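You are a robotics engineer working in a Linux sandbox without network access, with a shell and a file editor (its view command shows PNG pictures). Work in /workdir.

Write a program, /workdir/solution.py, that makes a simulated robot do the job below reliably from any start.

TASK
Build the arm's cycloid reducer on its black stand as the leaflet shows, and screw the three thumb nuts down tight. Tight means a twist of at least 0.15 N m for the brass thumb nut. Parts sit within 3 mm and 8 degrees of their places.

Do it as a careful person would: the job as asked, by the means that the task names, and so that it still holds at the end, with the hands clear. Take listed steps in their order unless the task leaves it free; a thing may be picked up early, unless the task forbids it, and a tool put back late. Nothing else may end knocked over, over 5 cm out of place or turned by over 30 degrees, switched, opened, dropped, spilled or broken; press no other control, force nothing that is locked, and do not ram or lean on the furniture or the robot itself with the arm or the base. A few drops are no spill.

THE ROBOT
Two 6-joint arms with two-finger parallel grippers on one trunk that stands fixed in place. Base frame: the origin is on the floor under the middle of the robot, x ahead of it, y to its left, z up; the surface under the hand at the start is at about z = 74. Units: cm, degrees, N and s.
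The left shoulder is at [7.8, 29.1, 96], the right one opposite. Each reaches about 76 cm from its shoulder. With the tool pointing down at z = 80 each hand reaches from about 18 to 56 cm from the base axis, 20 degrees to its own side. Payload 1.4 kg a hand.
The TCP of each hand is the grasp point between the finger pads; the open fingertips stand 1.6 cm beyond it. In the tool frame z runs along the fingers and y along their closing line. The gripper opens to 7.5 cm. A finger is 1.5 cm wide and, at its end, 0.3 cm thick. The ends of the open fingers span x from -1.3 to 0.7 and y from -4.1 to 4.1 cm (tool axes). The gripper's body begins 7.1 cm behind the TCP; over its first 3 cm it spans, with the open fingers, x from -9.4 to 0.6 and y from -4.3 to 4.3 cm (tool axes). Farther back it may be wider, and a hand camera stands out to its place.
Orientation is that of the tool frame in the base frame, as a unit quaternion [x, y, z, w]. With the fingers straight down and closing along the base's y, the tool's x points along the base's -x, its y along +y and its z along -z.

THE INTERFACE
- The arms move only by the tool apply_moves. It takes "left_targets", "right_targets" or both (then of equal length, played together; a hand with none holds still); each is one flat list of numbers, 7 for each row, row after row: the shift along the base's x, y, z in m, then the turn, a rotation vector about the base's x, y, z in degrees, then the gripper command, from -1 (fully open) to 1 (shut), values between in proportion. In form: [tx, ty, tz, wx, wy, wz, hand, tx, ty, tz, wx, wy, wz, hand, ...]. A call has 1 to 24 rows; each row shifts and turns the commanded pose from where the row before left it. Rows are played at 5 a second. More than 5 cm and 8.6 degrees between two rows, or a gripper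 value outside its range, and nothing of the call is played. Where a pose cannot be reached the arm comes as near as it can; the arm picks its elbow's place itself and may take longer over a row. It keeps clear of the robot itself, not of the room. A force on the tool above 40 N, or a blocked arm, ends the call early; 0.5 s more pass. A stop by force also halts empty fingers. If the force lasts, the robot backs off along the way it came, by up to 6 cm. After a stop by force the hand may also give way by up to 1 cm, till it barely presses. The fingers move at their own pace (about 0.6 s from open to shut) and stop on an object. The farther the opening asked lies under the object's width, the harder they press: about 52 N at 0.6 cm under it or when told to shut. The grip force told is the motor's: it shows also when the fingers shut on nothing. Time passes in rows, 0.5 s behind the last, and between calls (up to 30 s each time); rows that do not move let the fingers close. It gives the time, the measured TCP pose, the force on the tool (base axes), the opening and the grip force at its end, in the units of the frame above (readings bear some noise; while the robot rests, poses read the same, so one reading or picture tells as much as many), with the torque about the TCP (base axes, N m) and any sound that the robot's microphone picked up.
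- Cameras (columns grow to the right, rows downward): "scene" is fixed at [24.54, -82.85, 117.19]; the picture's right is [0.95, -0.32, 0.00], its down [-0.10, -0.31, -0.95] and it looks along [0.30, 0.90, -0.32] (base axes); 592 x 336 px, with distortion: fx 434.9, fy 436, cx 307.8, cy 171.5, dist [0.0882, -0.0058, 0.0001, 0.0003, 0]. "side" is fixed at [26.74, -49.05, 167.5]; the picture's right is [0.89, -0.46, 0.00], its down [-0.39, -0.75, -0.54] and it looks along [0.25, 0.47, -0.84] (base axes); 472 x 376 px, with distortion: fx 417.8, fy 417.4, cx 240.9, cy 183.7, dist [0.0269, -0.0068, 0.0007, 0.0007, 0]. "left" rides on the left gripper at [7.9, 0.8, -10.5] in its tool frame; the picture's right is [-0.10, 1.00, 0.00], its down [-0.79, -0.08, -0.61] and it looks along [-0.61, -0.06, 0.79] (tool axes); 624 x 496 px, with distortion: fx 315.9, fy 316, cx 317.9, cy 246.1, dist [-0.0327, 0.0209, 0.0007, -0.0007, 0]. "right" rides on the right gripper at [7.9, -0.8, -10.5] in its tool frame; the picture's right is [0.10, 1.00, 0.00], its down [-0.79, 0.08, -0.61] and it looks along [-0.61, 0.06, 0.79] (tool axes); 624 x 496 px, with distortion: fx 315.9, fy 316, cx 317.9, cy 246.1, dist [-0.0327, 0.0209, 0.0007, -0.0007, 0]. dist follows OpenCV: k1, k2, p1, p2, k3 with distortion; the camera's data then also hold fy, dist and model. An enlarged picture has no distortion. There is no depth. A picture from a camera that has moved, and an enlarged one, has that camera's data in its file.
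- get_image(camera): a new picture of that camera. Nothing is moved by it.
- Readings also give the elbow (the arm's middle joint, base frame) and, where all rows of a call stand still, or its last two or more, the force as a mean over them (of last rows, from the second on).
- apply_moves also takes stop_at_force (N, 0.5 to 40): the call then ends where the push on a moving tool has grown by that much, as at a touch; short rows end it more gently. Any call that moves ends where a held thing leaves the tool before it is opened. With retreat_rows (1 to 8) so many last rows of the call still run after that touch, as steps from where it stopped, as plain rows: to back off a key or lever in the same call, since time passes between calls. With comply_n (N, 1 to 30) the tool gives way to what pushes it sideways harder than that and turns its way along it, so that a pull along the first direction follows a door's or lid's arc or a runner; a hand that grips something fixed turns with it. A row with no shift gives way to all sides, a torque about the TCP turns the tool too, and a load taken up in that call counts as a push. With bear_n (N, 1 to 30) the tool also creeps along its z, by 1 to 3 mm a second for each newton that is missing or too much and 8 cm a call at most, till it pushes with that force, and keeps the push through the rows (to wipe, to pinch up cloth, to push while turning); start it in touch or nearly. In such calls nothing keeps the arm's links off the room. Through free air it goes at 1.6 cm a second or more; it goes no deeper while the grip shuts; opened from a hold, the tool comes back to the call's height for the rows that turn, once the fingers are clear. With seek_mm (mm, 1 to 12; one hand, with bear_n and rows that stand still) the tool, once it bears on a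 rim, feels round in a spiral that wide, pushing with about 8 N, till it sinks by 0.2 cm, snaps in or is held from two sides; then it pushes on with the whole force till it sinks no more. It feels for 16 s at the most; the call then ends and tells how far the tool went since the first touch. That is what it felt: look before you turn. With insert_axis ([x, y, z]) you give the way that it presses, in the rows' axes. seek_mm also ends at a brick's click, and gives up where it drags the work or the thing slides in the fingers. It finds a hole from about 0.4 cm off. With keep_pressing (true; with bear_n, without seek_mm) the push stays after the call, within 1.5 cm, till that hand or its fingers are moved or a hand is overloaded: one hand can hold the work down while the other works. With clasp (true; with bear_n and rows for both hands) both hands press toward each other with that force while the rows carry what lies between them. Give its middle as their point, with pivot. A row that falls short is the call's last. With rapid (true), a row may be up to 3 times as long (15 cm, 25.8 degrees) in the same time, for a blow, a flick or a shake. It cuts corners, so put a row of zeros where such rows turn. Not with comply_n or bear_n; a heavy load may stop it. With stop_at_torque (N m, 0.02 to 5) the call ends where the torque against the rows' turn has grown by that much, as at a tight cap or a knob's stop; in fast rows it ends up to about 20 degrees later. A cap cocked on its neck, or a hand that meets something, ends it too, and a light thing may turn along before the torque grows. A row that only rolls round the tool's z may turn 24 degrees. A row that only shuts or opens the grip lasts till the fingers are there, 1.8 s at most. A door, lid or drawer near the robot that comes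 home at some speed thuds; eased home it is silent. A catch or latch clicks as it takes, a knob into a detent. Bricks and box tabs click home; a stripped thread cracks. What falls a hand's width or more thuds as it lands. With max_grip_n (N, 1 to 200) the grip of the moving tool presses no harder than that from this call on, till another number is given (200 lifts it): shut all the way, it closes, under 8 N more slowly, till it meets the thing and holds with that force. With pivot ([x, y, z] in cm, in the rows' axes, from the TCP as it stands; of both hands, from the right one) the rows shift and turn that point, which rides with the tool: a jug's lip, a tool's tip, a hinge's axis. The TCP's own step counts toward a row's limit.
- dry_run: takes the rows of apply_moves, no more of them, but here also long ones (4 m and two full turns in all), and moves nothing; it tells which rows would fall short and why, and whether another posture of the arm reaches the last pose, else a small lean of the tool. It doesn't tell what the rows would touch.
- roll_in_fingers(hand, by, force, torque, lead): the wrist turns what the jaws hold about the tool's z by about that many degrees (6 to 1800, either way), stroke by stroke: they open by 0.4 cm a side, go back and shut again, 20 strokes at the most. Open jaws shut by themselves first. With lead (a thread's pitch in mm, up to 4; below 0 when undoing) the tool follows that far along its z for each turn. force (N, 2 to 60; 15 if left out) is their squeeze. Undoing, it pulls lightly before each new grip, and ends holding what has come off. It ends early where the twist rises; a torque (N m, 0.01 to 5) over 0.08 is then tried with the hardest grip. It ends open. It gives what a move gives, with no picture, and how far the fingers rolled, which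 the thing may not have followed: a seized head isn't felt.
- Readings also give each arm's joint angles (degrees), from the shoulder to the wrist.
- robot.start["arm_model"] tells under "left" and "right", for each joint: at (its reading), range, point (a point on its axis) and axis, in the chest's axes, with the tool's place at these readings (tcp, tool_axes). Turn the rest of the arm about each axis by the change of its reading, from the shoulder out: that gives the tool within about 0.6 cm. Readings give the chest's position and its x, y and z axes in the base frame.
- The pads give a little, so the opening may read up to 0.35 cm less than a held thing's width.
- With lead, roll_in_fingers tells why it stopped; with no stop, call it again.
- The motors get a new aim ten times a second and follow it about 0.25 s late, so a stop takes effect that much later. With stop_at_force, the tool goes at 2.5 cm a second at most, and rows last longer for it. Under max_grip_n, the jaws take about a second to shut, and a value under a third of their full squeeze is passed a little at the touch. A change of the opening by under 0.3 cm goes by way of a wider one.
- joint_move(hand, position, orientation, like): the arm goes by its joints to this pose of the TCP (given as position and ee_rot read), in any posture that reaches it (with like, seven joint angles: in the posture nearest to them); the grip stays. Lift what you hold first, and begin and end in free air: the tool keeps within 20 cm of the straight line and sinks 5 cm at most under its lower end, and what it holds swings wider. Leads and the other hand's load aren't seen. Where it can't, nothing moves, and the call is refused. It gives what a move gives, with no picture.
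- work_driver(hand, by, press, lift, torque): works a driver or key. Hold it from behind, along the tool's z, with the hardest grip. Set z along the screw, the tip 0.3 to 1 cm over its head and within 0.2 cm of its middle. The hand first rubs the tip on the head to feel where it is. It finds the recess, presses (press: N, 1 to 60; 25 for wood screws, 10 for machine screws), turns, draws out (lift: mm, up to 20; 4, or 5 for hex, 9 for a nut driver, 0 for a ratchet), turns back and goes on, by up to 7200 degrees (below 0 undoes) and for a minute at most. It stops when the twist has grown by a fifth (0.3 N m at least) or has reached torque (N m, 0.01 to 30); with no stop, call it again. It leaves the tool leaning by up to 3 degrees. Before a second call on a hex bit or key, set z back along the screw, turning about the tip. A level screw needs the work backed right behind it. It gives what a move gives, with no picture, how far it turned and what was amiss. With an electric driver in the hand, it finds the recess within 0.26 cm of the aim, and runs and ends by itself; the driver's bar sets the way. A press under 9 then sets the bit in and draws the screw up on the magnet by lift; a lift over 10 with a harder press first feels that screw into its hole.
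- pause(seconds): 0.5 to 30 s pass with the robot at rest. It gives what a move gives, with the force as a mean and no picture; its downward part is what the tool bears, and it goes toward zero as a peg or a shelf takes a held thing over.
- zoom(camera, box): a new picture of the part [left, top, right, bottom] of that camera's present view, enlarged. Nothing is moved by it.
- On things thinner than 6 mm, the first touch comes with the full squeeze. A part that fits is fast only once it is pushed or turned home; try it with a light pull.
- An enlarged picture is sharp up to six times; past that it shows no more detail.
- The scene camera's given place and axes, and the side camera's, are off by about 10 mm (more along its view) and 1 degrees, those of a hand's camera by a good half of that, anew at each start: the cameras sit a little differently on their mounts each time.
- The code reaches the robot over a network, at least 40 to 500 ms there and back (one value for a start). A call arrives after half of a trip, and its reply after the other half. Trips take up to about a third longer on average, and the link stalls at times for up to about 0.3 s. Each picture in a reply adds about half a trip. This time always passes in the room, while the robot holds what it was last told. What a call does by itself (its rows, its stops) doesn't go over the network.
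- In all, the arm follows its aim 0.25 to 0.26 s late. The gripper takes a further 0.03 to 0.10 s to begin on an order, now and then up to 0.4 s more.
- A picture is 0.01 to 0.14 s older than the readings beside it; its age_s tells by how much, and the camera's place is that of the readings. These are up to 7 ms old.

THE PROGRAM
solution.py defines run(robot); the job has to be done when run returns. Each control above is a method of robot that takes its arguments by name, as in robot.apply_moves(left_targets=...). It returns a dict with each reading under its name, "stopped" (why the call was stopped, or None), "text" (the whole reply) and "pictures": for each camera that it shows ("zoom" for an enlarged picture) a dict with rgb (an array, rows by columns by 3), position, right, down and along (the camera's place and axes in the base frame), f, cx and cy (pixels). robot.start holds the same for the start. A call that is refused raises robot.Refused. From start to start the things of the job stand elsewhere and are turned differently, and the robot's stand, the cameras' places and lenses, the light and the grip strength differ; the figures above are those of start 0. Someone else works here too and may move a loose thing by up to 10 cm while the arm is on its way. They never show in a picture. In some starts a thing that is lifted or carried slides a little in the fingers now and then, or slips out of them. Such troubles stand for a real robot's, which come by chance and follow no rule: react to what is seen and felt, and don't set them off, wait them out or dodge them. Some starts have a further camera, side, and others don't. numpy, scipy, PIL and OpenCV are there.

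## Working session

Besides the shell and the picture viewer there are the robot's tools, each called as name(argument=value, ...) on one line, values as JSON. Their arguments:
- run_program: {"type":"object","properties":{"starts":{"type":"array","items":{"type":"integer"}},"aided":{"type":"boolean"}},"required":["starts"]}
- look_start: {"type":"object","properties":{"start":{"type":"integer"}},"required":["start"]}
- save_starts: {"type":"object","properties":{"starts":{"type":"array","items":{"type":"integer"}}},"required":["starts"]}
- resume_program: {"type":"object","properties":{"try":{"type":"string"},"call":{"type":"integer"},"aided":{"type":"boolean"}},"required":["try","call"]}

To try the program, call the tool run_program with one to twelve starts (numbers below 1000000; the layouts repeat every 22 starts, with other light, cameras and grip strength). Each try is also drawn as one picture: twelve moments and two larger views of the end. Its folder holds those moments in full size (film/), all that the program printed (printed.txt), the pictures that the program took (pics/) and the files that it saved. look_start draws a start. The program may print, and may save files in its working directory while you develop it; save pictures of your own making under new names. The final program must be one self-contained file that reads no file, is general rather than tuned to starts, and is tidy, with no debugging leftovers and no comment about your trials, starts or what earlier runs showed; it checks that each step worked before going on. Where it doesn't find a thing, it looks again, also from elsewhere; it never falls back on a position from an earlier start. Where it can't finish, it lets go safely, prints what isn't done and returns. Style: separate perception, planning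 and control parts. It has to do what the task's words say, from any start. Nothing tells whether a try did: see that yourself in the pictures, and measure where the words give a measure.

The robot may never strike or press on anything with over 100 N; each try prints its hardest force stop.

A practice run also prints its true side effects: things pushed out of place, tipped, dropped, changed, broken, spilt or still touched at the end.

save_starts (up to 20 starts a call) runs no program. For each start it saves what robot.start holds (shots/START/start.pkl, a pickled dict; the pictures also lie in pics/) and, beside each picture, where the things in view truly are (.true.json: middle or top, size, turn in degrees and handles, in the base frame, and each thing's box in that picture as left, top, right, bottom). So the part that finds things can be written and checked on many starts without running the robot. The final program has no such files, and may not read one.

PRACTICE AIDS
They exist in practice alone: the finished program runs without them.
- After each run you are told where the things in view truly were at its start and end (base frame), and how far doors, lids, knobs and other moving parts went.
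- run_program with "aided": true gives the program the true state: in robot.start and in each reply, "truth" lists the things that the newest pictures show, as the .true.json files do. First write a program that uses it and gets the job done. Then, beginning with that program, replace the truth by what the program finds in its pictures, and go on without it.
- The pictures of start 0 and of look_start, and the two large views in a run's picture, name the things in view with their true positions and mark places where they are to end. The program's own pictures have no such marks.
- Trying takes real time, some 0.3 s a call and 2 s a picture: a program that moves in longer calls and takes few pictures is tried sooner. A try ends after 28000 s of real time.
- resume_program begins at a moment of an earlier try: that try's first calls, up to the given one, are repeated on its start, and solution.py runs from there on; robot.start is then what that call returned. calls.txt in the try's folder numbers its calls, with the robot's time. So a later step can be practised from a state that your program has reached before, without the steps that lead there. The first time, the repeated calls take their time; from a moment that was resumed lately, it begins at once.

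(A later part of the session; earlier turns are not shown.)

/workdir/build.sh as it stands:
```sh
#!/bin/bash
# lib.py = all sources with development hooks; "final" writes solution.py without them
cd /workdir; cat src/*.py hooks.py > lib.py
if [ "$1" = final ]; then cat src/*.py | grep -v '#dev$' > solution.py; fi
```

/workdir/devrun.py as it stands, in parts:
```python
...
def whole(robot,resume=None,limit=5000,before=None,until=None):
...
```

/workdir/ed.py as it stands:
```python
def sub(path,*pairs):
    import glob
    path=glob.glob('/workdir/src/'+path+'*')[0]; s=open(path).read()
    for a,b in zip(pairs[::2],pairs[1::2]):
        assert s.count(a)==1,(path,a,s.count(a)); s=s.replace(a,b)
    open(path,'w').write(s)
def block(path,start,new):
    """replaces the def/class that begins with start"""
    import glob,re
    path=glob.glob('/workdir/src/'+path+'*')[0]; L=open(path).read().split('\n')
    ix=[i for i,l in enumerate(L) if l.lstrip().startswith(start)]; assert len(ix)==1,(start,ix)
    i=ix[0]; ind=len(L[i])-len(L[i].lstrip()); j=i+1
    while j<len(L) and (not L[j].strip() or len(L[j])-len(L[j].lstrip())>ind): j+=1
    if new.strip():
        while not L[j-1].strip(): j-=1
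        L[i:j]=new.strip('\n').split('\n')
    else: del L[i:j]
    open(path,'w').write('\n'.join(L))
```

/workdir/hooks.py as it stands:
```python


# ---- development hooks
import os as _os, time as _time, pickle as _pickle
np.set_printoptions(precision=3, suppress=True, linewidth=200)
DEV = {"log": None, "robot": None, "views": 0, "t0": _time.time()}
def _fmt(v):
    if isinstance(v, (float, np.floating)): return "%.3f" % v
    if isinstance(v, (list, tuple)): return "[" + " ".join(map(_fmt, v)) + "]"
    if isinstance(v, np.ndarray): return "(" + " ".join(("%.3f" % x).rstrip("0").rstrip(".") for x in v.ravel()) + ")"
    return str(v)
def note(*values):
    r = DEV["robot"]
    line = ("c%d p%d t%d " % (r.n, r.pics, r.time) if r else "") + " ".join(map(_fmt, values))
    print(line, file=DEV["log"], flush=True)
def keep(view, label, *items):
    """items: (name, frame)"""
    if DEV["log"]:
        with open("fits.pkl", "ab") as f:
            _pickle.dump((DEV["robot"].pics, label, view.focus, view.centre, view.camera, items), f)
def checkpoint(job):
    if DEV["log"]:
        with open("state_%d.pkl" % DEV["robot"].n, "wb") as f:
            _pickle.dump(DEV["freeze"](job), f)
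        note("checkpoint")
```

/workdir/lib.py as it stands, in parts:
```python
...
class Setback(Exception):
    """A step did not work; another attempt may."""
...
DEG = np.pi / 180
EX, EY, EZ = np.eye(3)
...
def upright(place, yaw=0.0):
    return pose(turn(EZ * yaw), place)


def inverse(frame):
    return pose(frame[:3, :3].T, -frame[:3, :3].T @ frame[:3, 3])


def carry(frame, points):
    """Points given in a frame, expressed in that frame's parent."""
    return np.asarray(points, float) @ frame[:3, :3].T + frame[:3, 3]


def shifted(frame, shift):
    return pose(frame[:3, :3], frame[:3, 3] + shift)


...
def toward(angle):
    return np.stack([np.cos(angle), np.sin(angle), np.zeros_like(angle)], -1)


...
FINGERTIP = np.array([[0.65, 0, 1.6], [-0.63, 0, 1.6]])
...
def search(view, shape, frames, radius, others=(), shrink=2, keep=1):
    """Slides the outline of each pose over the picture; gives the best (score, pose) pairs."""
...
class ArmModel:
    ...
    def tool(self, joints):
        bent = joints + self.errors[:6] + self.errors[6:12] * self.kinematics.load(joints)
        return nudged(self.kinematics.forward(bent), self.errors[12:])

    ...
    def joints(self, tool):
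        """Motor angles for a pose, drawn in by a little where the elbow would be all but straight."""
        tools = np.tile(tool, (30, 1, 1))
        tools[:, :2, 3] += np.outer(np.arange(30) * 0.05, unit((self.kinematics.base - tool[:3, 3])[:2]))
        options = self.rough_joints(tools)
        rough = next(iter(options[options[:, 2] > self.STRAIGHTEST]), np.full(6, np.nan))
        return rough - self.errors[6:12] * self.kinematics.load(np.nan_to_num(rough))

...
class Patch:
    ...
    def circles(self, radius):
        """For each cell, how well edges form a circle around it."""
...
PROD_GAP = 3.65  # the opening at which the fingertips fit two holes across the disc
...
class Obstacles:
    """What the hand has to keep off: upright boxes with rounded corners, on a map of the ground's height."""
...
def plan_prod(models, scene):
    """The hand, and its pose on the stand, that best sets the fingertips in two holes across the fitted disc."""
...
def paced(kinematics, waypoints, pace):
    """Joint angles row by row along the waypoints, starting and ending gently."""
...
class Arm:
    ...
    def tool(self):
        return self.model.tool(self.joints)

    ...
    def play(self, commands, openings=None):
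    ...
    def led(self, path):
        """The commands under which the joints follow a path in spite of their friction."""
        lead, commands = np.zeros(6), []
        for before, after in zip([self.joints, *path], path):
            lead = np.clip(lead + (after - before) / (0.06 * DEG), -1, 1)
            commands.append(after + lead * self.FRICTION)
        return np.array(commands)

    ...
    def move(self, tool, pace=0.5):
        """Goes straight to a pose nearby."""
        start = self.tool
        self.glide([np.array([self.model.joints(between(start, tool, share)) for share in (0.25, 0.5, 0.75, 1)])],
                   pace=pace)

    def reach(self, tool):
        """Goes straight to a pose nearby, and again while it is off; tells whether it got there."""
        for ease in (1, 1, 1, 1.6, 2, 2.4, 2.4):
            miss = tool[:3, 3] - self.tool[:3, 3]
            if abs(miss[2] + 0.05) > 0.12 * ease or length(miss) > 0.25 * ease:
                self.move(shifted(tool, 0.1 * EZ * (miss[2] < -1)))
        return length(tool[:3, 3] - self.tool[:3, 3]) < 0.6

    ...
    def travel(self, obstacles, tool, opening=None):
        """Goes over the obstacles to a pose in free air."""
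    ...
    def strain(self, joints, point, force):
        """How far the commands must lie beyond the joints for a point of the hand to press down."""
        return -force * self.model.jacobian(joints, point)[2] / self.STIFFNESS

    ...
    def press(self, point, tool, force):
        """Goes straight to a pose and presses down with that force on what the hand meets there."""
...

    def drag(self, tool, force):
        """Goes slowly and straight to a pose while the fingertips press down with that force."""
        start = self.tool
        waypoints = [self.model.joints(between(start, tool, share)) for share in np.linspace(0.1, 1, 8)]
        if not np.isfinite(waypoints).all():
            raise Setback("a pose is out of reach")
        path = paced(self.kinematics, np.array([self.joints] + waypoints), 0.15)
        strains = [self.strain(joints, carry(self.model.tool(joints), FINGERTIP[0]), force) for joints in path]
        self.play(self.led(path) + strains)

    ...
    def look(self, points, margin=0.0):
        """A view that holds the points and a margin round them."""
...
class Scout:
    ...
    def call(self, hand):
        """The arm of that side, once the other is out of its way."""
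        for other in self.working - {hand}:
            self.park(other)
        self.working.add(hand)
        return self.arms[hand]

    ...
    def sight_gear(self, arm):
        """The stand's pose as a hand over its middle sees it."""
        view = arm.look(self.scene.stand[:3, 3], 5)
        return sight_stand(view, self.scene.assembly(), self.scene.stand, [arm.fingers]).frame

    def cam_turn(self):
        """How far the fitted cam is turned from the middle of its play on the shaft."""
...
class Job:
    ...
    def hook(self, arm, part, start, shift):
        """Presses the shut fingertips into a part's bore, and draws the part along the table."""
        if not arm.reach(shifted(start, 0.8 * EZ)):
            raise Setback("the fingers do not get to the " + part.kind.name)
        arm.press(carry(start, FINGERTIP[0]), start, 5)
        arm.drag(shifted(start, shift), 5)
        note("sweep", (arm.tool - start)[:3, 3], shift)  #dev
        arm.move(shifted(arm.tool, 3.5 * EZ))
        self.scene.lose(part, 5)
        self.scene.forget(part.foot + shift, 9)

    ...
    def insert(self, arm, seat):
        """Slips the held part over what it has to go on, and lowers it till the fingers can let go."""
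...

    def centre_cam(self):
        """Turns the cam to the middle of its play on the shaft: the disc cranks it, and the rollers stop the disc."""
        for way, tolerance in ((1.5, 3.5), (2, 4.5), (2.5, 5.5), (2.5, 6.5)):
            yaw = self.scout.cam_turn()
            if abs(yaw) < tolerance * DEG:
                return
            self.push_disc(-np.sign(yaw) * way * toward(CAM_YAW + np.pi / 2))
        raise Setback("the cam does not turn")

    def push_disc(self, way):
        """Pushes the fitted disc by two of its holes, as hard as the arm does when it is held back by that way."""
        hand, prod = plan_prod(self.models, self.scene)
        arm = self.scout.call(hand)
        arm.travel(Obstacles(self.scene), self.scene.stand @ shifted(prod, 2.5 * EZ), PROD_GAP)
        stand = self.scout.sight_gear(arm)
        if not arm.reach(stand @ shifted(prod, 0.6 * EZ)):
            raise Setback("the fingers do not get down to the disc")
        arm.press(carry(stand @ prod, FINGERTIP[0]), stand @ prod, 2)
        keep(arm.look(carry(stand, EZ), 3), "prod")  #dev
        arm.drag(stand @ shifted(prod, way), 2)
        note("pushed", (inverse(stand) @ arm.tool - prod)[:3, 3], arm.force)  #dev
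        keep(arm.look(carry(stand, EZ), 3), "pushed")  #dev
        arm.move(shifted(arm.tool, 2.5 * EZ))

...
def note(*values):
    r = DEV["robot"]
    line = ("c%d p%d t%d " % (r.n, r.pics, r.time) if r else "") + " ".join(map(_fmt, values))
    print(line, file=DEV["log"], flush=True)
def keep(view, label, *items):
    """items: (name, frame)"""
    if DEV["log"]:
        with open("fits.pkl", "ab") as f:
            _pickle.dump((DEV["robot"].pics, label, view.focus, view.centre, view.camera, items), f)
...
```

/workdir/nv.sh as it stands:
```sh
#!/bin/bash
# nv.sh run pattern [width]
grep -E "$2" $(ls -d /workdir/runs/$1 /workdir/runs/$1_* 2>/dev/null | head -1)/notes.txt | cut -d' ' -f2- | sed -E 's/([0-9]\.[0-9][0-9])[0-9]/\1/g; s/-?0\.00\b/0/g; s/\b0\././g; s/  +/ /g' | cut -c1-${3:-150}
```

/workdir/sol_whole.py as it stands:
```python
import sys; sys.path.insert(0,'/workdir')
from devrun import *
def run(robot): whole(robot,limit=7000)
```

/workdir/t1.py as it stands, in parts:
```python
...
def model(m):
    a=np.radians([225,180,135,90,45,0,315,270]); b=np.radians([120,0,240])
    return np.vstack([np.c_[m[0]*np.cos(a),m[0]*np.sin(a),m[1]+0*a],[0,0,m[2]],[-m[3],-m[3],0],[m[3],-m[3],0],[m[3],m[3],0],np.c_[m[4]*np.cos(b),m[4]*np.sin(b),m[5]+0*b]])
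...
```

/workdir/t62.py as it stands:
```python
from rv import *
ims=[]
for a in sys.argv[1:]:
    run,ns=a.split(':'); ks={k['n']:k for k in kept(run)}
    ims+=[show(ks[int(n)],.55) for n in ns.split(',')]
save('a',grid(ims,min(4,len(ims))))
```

resume_program(try="035_start68", call=358)

```text
start 68: the program ran to its end; ended at 957 s after 116 calls; force stops 0; side effects: none; picture: runs/038_start68/film.png
truly, at the start (base frame, cm): eccentric cam middle [22.0, 38.9, 74.5], turned -89.0 degrees; small red bearing middle [65.4, 27.0, 74.5], turned 134.0 degrees; lobed disc middle [30.8, 25.0, 74.5], turned 28.0 degrees; bronze roller middle [52.9, -14.1, 74.9], turned 98.0 degrees; bronze roller middle [51.8, -18.2, 74.9], turned -74.0 degrees; bronze roller middle [34.7, 4.0, 74.9], turned -93.0 degrees; bronze roller middle [62.3, -22.7, 74.9], turned 115.0 degrees; bronze roller middle [30.6, 15.0, 74.9], turned -136.0 degrees; bronze roller middle [57.8, 0.6, 74.9], turned 105.0 degrees; bronze roller middle [58.9, 21.6, 74.9], turned 142.0 degrees; bronze roller middle [52.6, -10.9, 74.9], turned 124.0 degrees; output flange middle [50.8, 27.3, 76.1], turned -86.0 degrees; large black bearing middle [47.6, 36.4, 74.5], turned 132.0 degrees; reducer cover middle [68.4, 38.9, 75.0], turned 112.0 degrees; white spacer middle [34.1, 18.6, 74.9], turned -9.0 degrees; white spacer middle [37.1, 14.2, 74.9], turned 17.0 degrees
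truly, at the end (base frame, cm): eccentric cam middle [48.4, 10.8, 80.7], turned -96.0 degrees; small red bearing middle [48.4, 10.8, 80.7], turned 113.0 degrees; lobed disc middle [48.3, 10.8, 80.7], turned -37.0 degrees; bronze roller middle [48.5, 7.6, 81.1], turned 117.0 degrees; bronze roller middle [50.9, 13.4, 81.1], turned -7.0 degrees; bronze roller middle [50.9, 8.6, 81.1], turned -78.0 degrees; bronze roller middle [48.5, 14.4, 81.1], turned 156.0 degrees; bronze roller middle [46.1, 8.6, 81.1], turned -138.0 degrees; bronze roller middle [51.9, 11.0, 81.1], turned 114.0 degrees; bronze roller middle [45.1, 11.0, 81.1], turned 143.0 degrees; bronze roller middle [46.1, 13.4, 81.1], turned 147.0 degrees; output flange middle [50.8, 27.3, 76.1], turned -86.0 degrees; large black bearing middle [47.6, 36.4, 74.5], turned 132.0 degrees; reducer cover middle [68.4, 38.9, 75.0], turned 112.0 degrees; white spacer middle [34.1, 18.6, 74.9], turned -9.0 degrees; white spacer middle [37.1, 14.2, 74.9], turned 17.0 degrees
```

```bash
cd /workdir; ./nv.sh 038 'cam|prod|press|pushed|TRY|EXC' 110; python t62.py 038:2,4,5,7,14,15,17,25
```

```text
p2 t719 cam -11.07 .57 (-.06 -.10 .12)
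p2 t719 TRY 1
p2 t719 prod right 0 17
p3 t736 press 2 miss (-.14 .04 -.13) F (1.1 2.5 5.7) lag (.17 1.53 1.14 -.01 -.53 .38)
p4 t738 pushed (.13 -.20 -.12) (-8.1 -6.3 3.4)
p7 t752 cam -11.57 .55 (-.05 -.05 .09)
p7 t752 TRY 1.50
p7 t752 prod right 0 17
p8 t768 press 2 miss (.16 -.2 -.10) F (.6 .6 6.8) lag (-.05 1.48 1.25 .02 -.27 .14)
p9 t770 pushed (.31 -.28 -.11) (-9.5 -7.3 5.6)
p12 t784 cam -10.19 .56 (-.07 -.03 .06)
p12 t784 TRY 2.50
p12 t784 prod right 0 17
p13 t800 press 2 miss (-.03 -.19 -.16) F (-1.1 -1.7 4.2) lag (.01 1.76 .61 .36 -.11 -.07)
p14 t803 pushed (.34 -.34 -.10) (-10.9 -7.7 4.7)
p17 t817 cam -9.79 .57 (-.02 -.02 .02)
p17 t817 TRY 2.50
p17 t817 prod right 0 17
p18 t833 press 2 miss (-.15 -.03 -.15) F (-.6 -.5 3.3) lag (.23 1.65 .89 .09 .16 .22)
p19 t836 pushed (.34 -.31 -.13) (-10.9 -7.4 7.1)
p22 t850 cam -6.54 .54 (0 -.02 .03)
p22 t850 TRY -1.50
p22 t850 prod right 0 17
p23 t867 press 2 miss (-.13 -.03 -.17) F (.3 -.3 4.2) lag (.11 1.61 .89 .16 -.07 -.38)
p24 t870 pushed (-.47 .04 .01) (7.2 4.5 .1)
p27 t883 cam -7.18 .56 (-.01 -.05 .01)
p27 t883 TRY -2.50
p27 t883 prod right 0 17
p28 t904 press 2 miss (.13 .07 -.01) F (.6 .3 3.9) lag (-.26 1.46 1.33 .34 .53 -.26)
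p29 t907 pushed (-1.32 .10 .43) (4.2 3.5 -.5)
p32 t920 cam -7.67 .57 (-.01 -.04 -.01)
p32 t920 TRY 1.50
p32 t920 prod right 0 17
p33 t939 press 2 miss (-.05 .19 -.10) F (-5.8 -6.4 4.9) lag (.14 1.55 .91 .72 .16 .41)
p34 t942 pushed (.30 -.04 -.05) (-8.3 -6 4.5)
p37 t955 cam -7.06 .58 (-.01 -.03 0)
```

View /workdir/v/a.png

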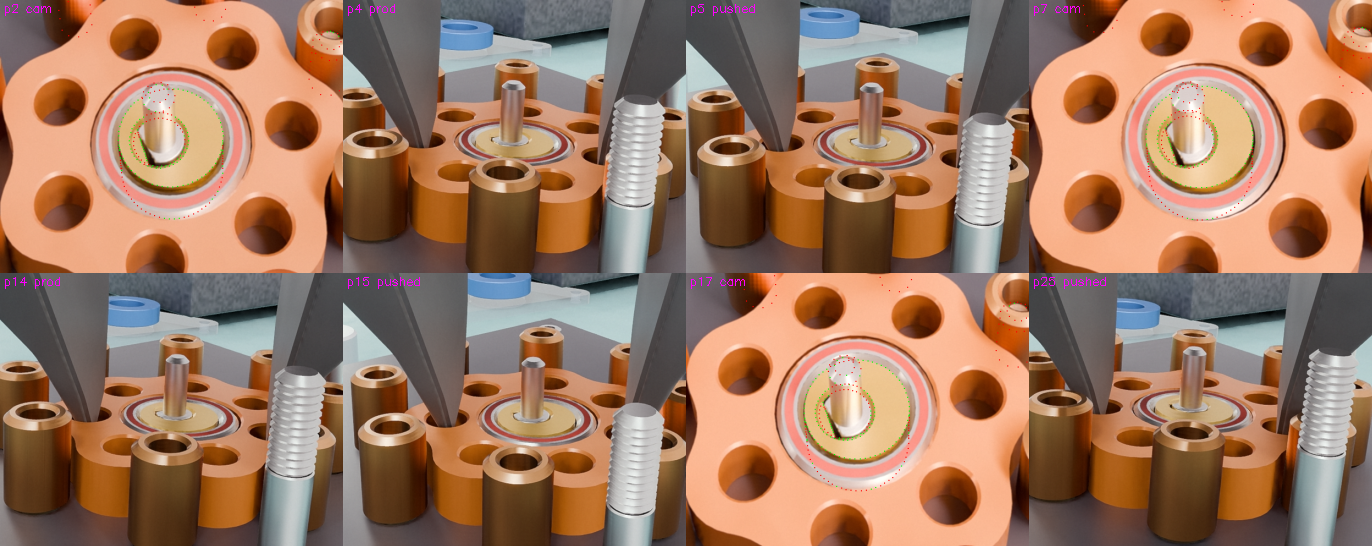

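```bash
cd /workdir; cat > solution.py <<'EOF'
import sys; sys.path.insert(0,'/workdir')
from devrun import *
from lib import *
def act(self,ways):
    hand, prod = plan_prod(self.models, self.scene)
    arm = self.scout.call(hand)
    arm.travel(Obstacles(self.scene), self.scene.stand @ shifted(prod, 2.5 * EZ), PROD_GAP)
    stand = self.scout.sight_gear(arm)
    arm.reach(stand @ shifted(prod, 0.6 * EZ))
    tip=carry(stand @ prod, FINGERTIP[0])
    arm.press(tip, stand @ prod, 2)
    path=[arm.model.joints(stand@upright((x,y,0),a*DEG)@prod) for x,y,a in ways]
    arm.play(arm.led(path)+arm.strain(arm.joints,tip,3))
    note("pushed", (inverse(stand) @ arm.tool - prod)[:3, 3], arm.force)
    arm.move(shifted(arm.tool, 2.5 * EZ)); self.scout.cam_turn()
def orbit(r,turns):
    a=np.linspace(0,2*np.pi*turns,int(abs(turns)*12)+1); return np.vstack([[r/2,0,0],r*toward(a)])
def twist(x,a,n):
    return [[x/2,0,0],[x,0,0]]+[[x,0,a*np.sin(p)] for p in np.arange(8*n+3)*np.pi/4]
def f(job):
    job.scout.cam_turn()
    for e in ('orbit(1,-1)','orbit(1,-1)','orbit(1,1)','orbit(1,1)','twist(1.5,8,2)','twist(-1.2,-8,2)','twist(1.2,10,0)','twist(-1,-10,0)','orbit(.6,-2)','orbit(.6,2)'):
        note('TRY',e); act(job,eval(e))
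def run(robot): whole(robot,resume=('035_start68',358),limit=600,before=f,until=lambda job:True)
EOF
```

```text
(no output)
```

resume_program(try="035_start68", call=358)

```text
start 68: the program ran to its end; ended at 1064 s after 140 calls; force stops 0; side effects: none; picture: runs/039_start68/film.png
truly, at the start (base frame, cm): eccentric cam middle [22.0, 38.9, 74.5], turned -89.0 degrees; small red bearing middle [65.4, 27.0, 74.5], turned 134.0 degrees; lobed disc middle [30.8, 25.0, 74.5], turned 28.0 degrees; bronze roller middle [52.9, -14.1, 74.9], turned 98.0 degrees; bronze roller middle [51.8, -18.2, 74.9], turned -74.0 degrees; bronze roller middle [34.7, 4.0, 74.9], turned -93.0 degrees; bronze roller middle [62.3, -22.7, 74.9], turned 115.0 degrees; bronze roller middle [30.6, 15.0, 74.9], turned -136.0 degrees; bronze roller middle [57.8, 0.6, 74.9], turned 105.0 degrees; bronze roller middle [58.9, 21.6, 74.9], turned 142.0 degrees; bronze roller middle [52.6, -10.9, 74.9], turned 124.0 degrees; output flange middle [50.8, 27.3, 76.1], turned -86.0 degrees; large black bearing middle [47.6, 36.4, 74.5], turned 132.0 degrees; reducer cover middle [68.4, 38.9, 75.0], turned 112.0 degrees; white spacer middle [34.1, 18.6, 74.9], turned -9.0 degrees; white spacer middle [37.1, 14.2, 74.9], turned 17.0 degrees
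truly, at the end (base frame, cm): eccentric cam middle [48.5, 10.8, 80.7], turned -93.0 degrees; small red bearing middle [48.5, 10.8, 80.7], turned 114.0 degrees; lobed disc middle [48.4, 10.8, 80.7], turned -37.0 degrees; bronze roller middle [48.5, 7.6, 81.1], turned 130.0 degrees; bronze roller middle [50.9, 13.5, 81.1], turned -6.0 degrees; bronze roller middle [50.9, 8.6, 81.1], turned -82.0 degrees; bronze roller middle [48.5, 14.5, 81.1], turned 164.0 degrees; bronze roller middle [46.1, 8.6, 81.1], turned -110.0 degrees; bronze roller middle [51.9, 11.0, 81.1], turned 66.0 degrees; bronze roller middle [45.1, 11.0, 81.1], turned 141.0 degrees; bronze roller middle [46.1, 13.5, 81.1], turned 149.0 degrees; output flange middle [50.8, 27.3, 76.1], turned -86.0 degrees; large black bearing middle [47.6, 36.4, 74.5], turned 132.0 degrees; reducer cover middle [68.4, 38.9, 75.0], turned 112.0 degrees; white spacer middle [34.1, 18.6, 74.9], turned -9.0 degrees; white spacer middle [37.1, 14.2, 74.9], turned 17.0 degrees
```

```bash
cd /workdir; ./nv.sh 039 'cam|pushed|TRY|EXC' 110
```

```text
p2 t719 cam -10.63 .56 (-.07 -.10 .13)
p2 t719 TRY orbit(1,-1)
p3 t739 pushed (.14 -.17 0) (1.6 4 5.2)
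p5 t753 cam -2.26 .56 (0 -.02 0)
p5 t753 TRY orbit(1,-1)
p6 t773 pushed (.22 -.06 0) (3.6 6.8 4.5)
p8 t786 cam 1.10 .56 (0 .04 -.03)
p8 t786 TRY orbit(1,1)
p9 t806 pushed (.20 -.21 -.19) (-8 -7.9 3.2)
p11 t819 cam -.60 .57 (.02 .01 -.03)
p11 t819 TRY orbit(1,1)
p12 t839 pushed (.17 -.23 -.22) (-9.2 -8 4.1)
p14 t852 cam -2.98 .59 (.02 -0 -.01)
p14 t852 TRY twist(1.5,8,2)
p15 t874 pushed (.34 -.42 -.04) (-5.9 -2.9 6.1)
p17 t887 cam 2.83 .57 (0 0 -.04)
p17 t887 TRY twist(-1.2,-8,2)
p18 t909 pushed (-.38 .12 0) (-1.6 -5.7 1.5)
p20 t922 cam -6.59 .70 (.01 0 -.05)
p20 t922 TRY twist(1.2,10,0)
p21 t940 pushed (.23 -.28 -.14) (-3.7 -.1 5.8)
p23 t953 cam -5.23 .58 (0 0 -.03)
p23 t953 TRY twist(-1,-10,0)
p24 t974 pushed (-.36 .18 -.02) (-3.7 -5.9 1.8)
p26 t987 cam -6.82 .67 (0 0 -.04)
p26 t987 TRY orbit(.6,-2)
p27 t1012 pushed (.17 -.09 -.13) (2.5 4.2 4.1)
p29 t1026 cam -1.81 .53 (0 .02 -.04)
p29 t1026 TRY orbit(.6,2)
p30 t1049 pushed (.08 -.09 -.18) (-3.2 -5 2.7)
p32 t1062 cam -3.71 .56 (.01 .01 -.03)
```

```bash
cd /workdir; cat > e11.py <<'EOF'
from ed import *
block('60','def centre_cam','''
    def centre_cam(self):
        """Turns the cam to the middle of its play on the shaft; it rolls against the way that the disc circles."""
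        for tolerance in np.linspace(3.5, 6.5, 5) * DEG:
            yaw = self.scout.cam_turn()
            if abs(yaw) < tolerance:
                return
            self.circle_disc(np.sign(yaw))
        raise Setback("the cam does not turn")
''')
block('60','def push_disc','''
    def circle_disc(self, sense):
        """Sets the fingertips in two holes of the fitted disc, and takes it once round within its play."""
        hand, prod = plan_prod(self.models, self.scene)
        arm = self.scout.call(hand)
        arm.travel(Obstacles(self.scene), self.scene.stand @ shifted(prod, 2.5 * EZ), PROD_GAP)
        start = self.scout.sight_gear(arm) @ prod
        if not arm.reach(shifted(start, 0.6 * EZ)):
            raise Setback("the fingers do not get down to the disc")
        arm.press(carry(start, FINGERTIP[0]), start, 2)
        arm.drag([shifted(start, way) for way in 0.9 * toward(sense * np.linspace(0, 2 * np.pi, 13))], 3)
        note("pushed", (arm.tool - start)[:3, 3], arm.force)  #dev
        keep(arm.look(start[:3, 3], 3), "pushed")  #dev
        arm.move(shifted(start, 2.5 * EZ))
''')
sub('60','arm.drag(shifted(start, shift), 5)','arm.drag([shifted(start, share * shift) for share in np.linspace(0.1, 1, 8)], 5)')
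block('50','def drag','''
    def drag(self, tools, force):
        """Goes slowly through some poses while the fingertips press down with that force."""
        waypoints = [self.model.joints(tool) for tool in tools]
        if not np.isfinite(waypoints).all():
            raise Setback("a pose is out of reach")
        path = paced(self.kinematics, np.array([self.joints] + waypoints), 0.15)
        strains = [self.strain(joints, carry(self.model.tool(joints), FINGERTIP[0]), force) for joints in path]
        self.play(self.led(path) + strains)
''')
EOF
python e11.py && ./build.sh && python chk.py; cp sol_whole.py solution.py; rm -rf src_040; cp -r src src_040; python - <<'EOF'
used=set(range(69))|{72,73,75,80,85,86,88,94,102,110,116,138}
print([(s,s%22) for s in range(160) if s not in used][:60])
EOF
```

```text
unused def __lt__
2554 lines; long: 0
[(69, 3), (70, 4), (71, 5), (74, 8), (76, 10), (77, 11), (78, 12), (79, 13), (81, 15), (82, 16), (83, 17), (84, 18), (87, 21), (89, 1), (90, 2), (91, 3), (92, 4), (93, 5), (95, 7), (96, 8), (97, 9), (98, 10), (99, 11), (100, 12), (101, 13), (103, 15), (104, 16), (105, 17), (106, 18), (107, 19), (108, 20), (109, 21), (111, 1), (112, 2), (113, 3), (114, 4), (115, 5), (117, 7), (118, 8), (119, 9), (120, 10), (121, 11), (122, 12), (123, 13), (124, 14), (125, 15), (126, 16), (127, 17), (128, 18), (129, 19), (130, 20), (131, 21), (132, 0), (133, 1), (134, 2), (135, 3), (136, 4), (137, 5), (139, 7), (140, 8)]
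```

View /workdir/start0/pics/000_side.png

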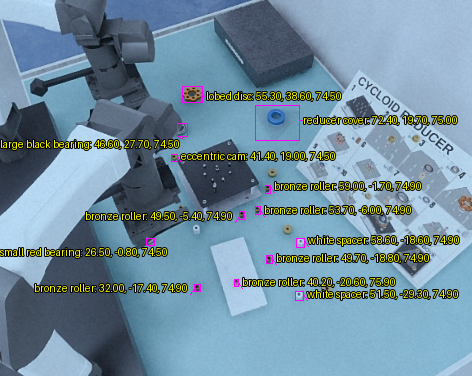

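```bash
cd /workdir; python - <<'EOF'
import glob,re,numpy as np
for d in sorted(glob.glob('runs/035_*')):
    nuts=[];cur=[]
    for l in open(d+'/notes.txt'):
        m=re.search(r' twist (\S+) (\d+) \((\S+) (\S+) (\S+)\)',l)
        if m: cur.append((float(m[1]),float(m[5])))
        if 'checkpoint' in l and cur: nuts.append(cur);cur=[]
    print(d[14:],' | '.join('free %.2f max %.2f last %.2f %.2f left %.1f'%(np.median([t for _,t in c]),max(t for _,t in c[:-4]),c[-2][1],c[-1][1],c[-1][0]) for c in nuts), 'SOUND' in open(d+'/notes.txt').read())
EOF
grep -h SOUND runs/035_*/notes.txt | cut -d' ' -f4- | sort | uniq -c; ls v | head -40; ls runs | head -8
```

```text
102 free 0.09 max 0.17 last 0.32 0.44 left -0.1 | free 0.07 max 0.12 last 0.43 0.53 left 0.1 | free 0.08 max 0.11 last 0.53 0.68 left 0.1 False
116 free 0.06 max 0.12 last 0.46 0.31 left -0.2 | free 0.07 max 0.11 last 0.46 0.41 left -0.2 | free 0.07 max 0.10 last 0.44 0.36 left -0.3 False
138 free 0.06 max 0.13 last 0.47 0.66 left 0.0 | free 0.08 max 0.12 last 0.47 0.45 left 0.0 | free 0.08 max 0.10 last 0.34 0.58 left -0.3 False
48 free 0.08 max 0.12 last 0.35 0.48 left -0.3 | free 0.08 max 0.11 last 0.34 0.55 left -0.1 | free 0.07 max 0.11 last 0.34 0.59 left 0.3 False
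52 free 0.10 max 0.14 last 0.40 0.49 left 0.1 | free 0.10 max 0.13 last 0.45 0.78 left 0.5 | free 0.08 max 0.13 last 0.49 0.68 left -0.1 False
56 free 0.08 max 0.12 last 0.32 0.35 left -0.4 | free 0.06 max 0.10 last 0.43 0.46 left 0.0 | free 0.07 max 0.09 last 0.52 0.32 left 0.2 False
60 free 0.07 max 0.11 last 0.43 0.54 left 0.1 | free 0.08 max 0.10 last 0.33 0.46 left 0.1 | free 0.06 max 0.12 last 0.36 0.35 left 0.1 False
63 free 0.08 max 0.13 last 0.47 0.62 left -0.2 | free 0.08 max 0.12 last 0.46 0.67 left -0.1 | free 0.07 max 0.10 last 0.49 0.70 left 0.1 False
67 free 0.08 max 0.13 last 0.50 0.54 left -0.0 | free 0.07 max 0.11 last 0.43 0.56 left 0.3 | free 0.08 max 0.14 last 0.53 0.47 left -0.4 False
68 free 0.07 max 0.11 last 0.32 0.40 left -0.3 | free 0.09 max 0.14 last 0.48 0.52 left -0.2 | free 0.08 max 0.12 last 0.50 0.50 left -0.3 False
75 free 0.08 max 0.14 last 0.47 0.56 left 0.0 | free 0.05 max 0.08 last 0.43 0.48 left 0.5 | free 0.06 max 0.08 last 0.56 0.34 left -0.0 False
85 free 0.08 max 0.16 last 0.56 0.67 left -0.2 | free 0.08 max 0.11 last 0.48 0.71 left -0.1 | free 0.08 max 0.10 last 0.50 0.60 left -0.2 False
a.png
b.png
fit8.pkl
scenes0.png
scenes1.png
z0.png
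z1.png
003_start0
004_start0
005_start0
005_start22
006_start0
006_start110
006_start22
006_start44
```

```bash
cd /workdir; ls pics | head; ls runs/003_start0/pics | head -20; python -c "
import cv2
for f in ('v/z0.png','v/z1.png'): print(cv2.imread(f).shape)"; df -h . | tail -1
```

```text
000_left.json
000_left.png
000_right.json
000_right.png
000_scene.json
000_scene.png
000_side.json
000_side.png
001_zoom.json
001_zoom.png
002_zoom.json
002_zoom.png
003_zoom.json
003_zoom.png
004_zoom.json
004_zoom.png
005_zoom.json
005_zoom.png
006_zoom.json
006_zoom.png
(380, 1900, 3)
(540, 1870, 3)
/dev/vda        252G   18G   64G  22% /
```

```bash
cd /workdir; python -c "
import cv2,numpy as np
ims=[cv2.resize(cv2.imread('runs/003_start0/pics/00%d_zoom.png'%i),(520,400)) for i in range(1,7)]
cv2.imwrite('v/leaflet_again.png',np.vstack([np.hstack(ims[:3]),np.hstack(ims[3:])]))"
```

```text
(no output)
```

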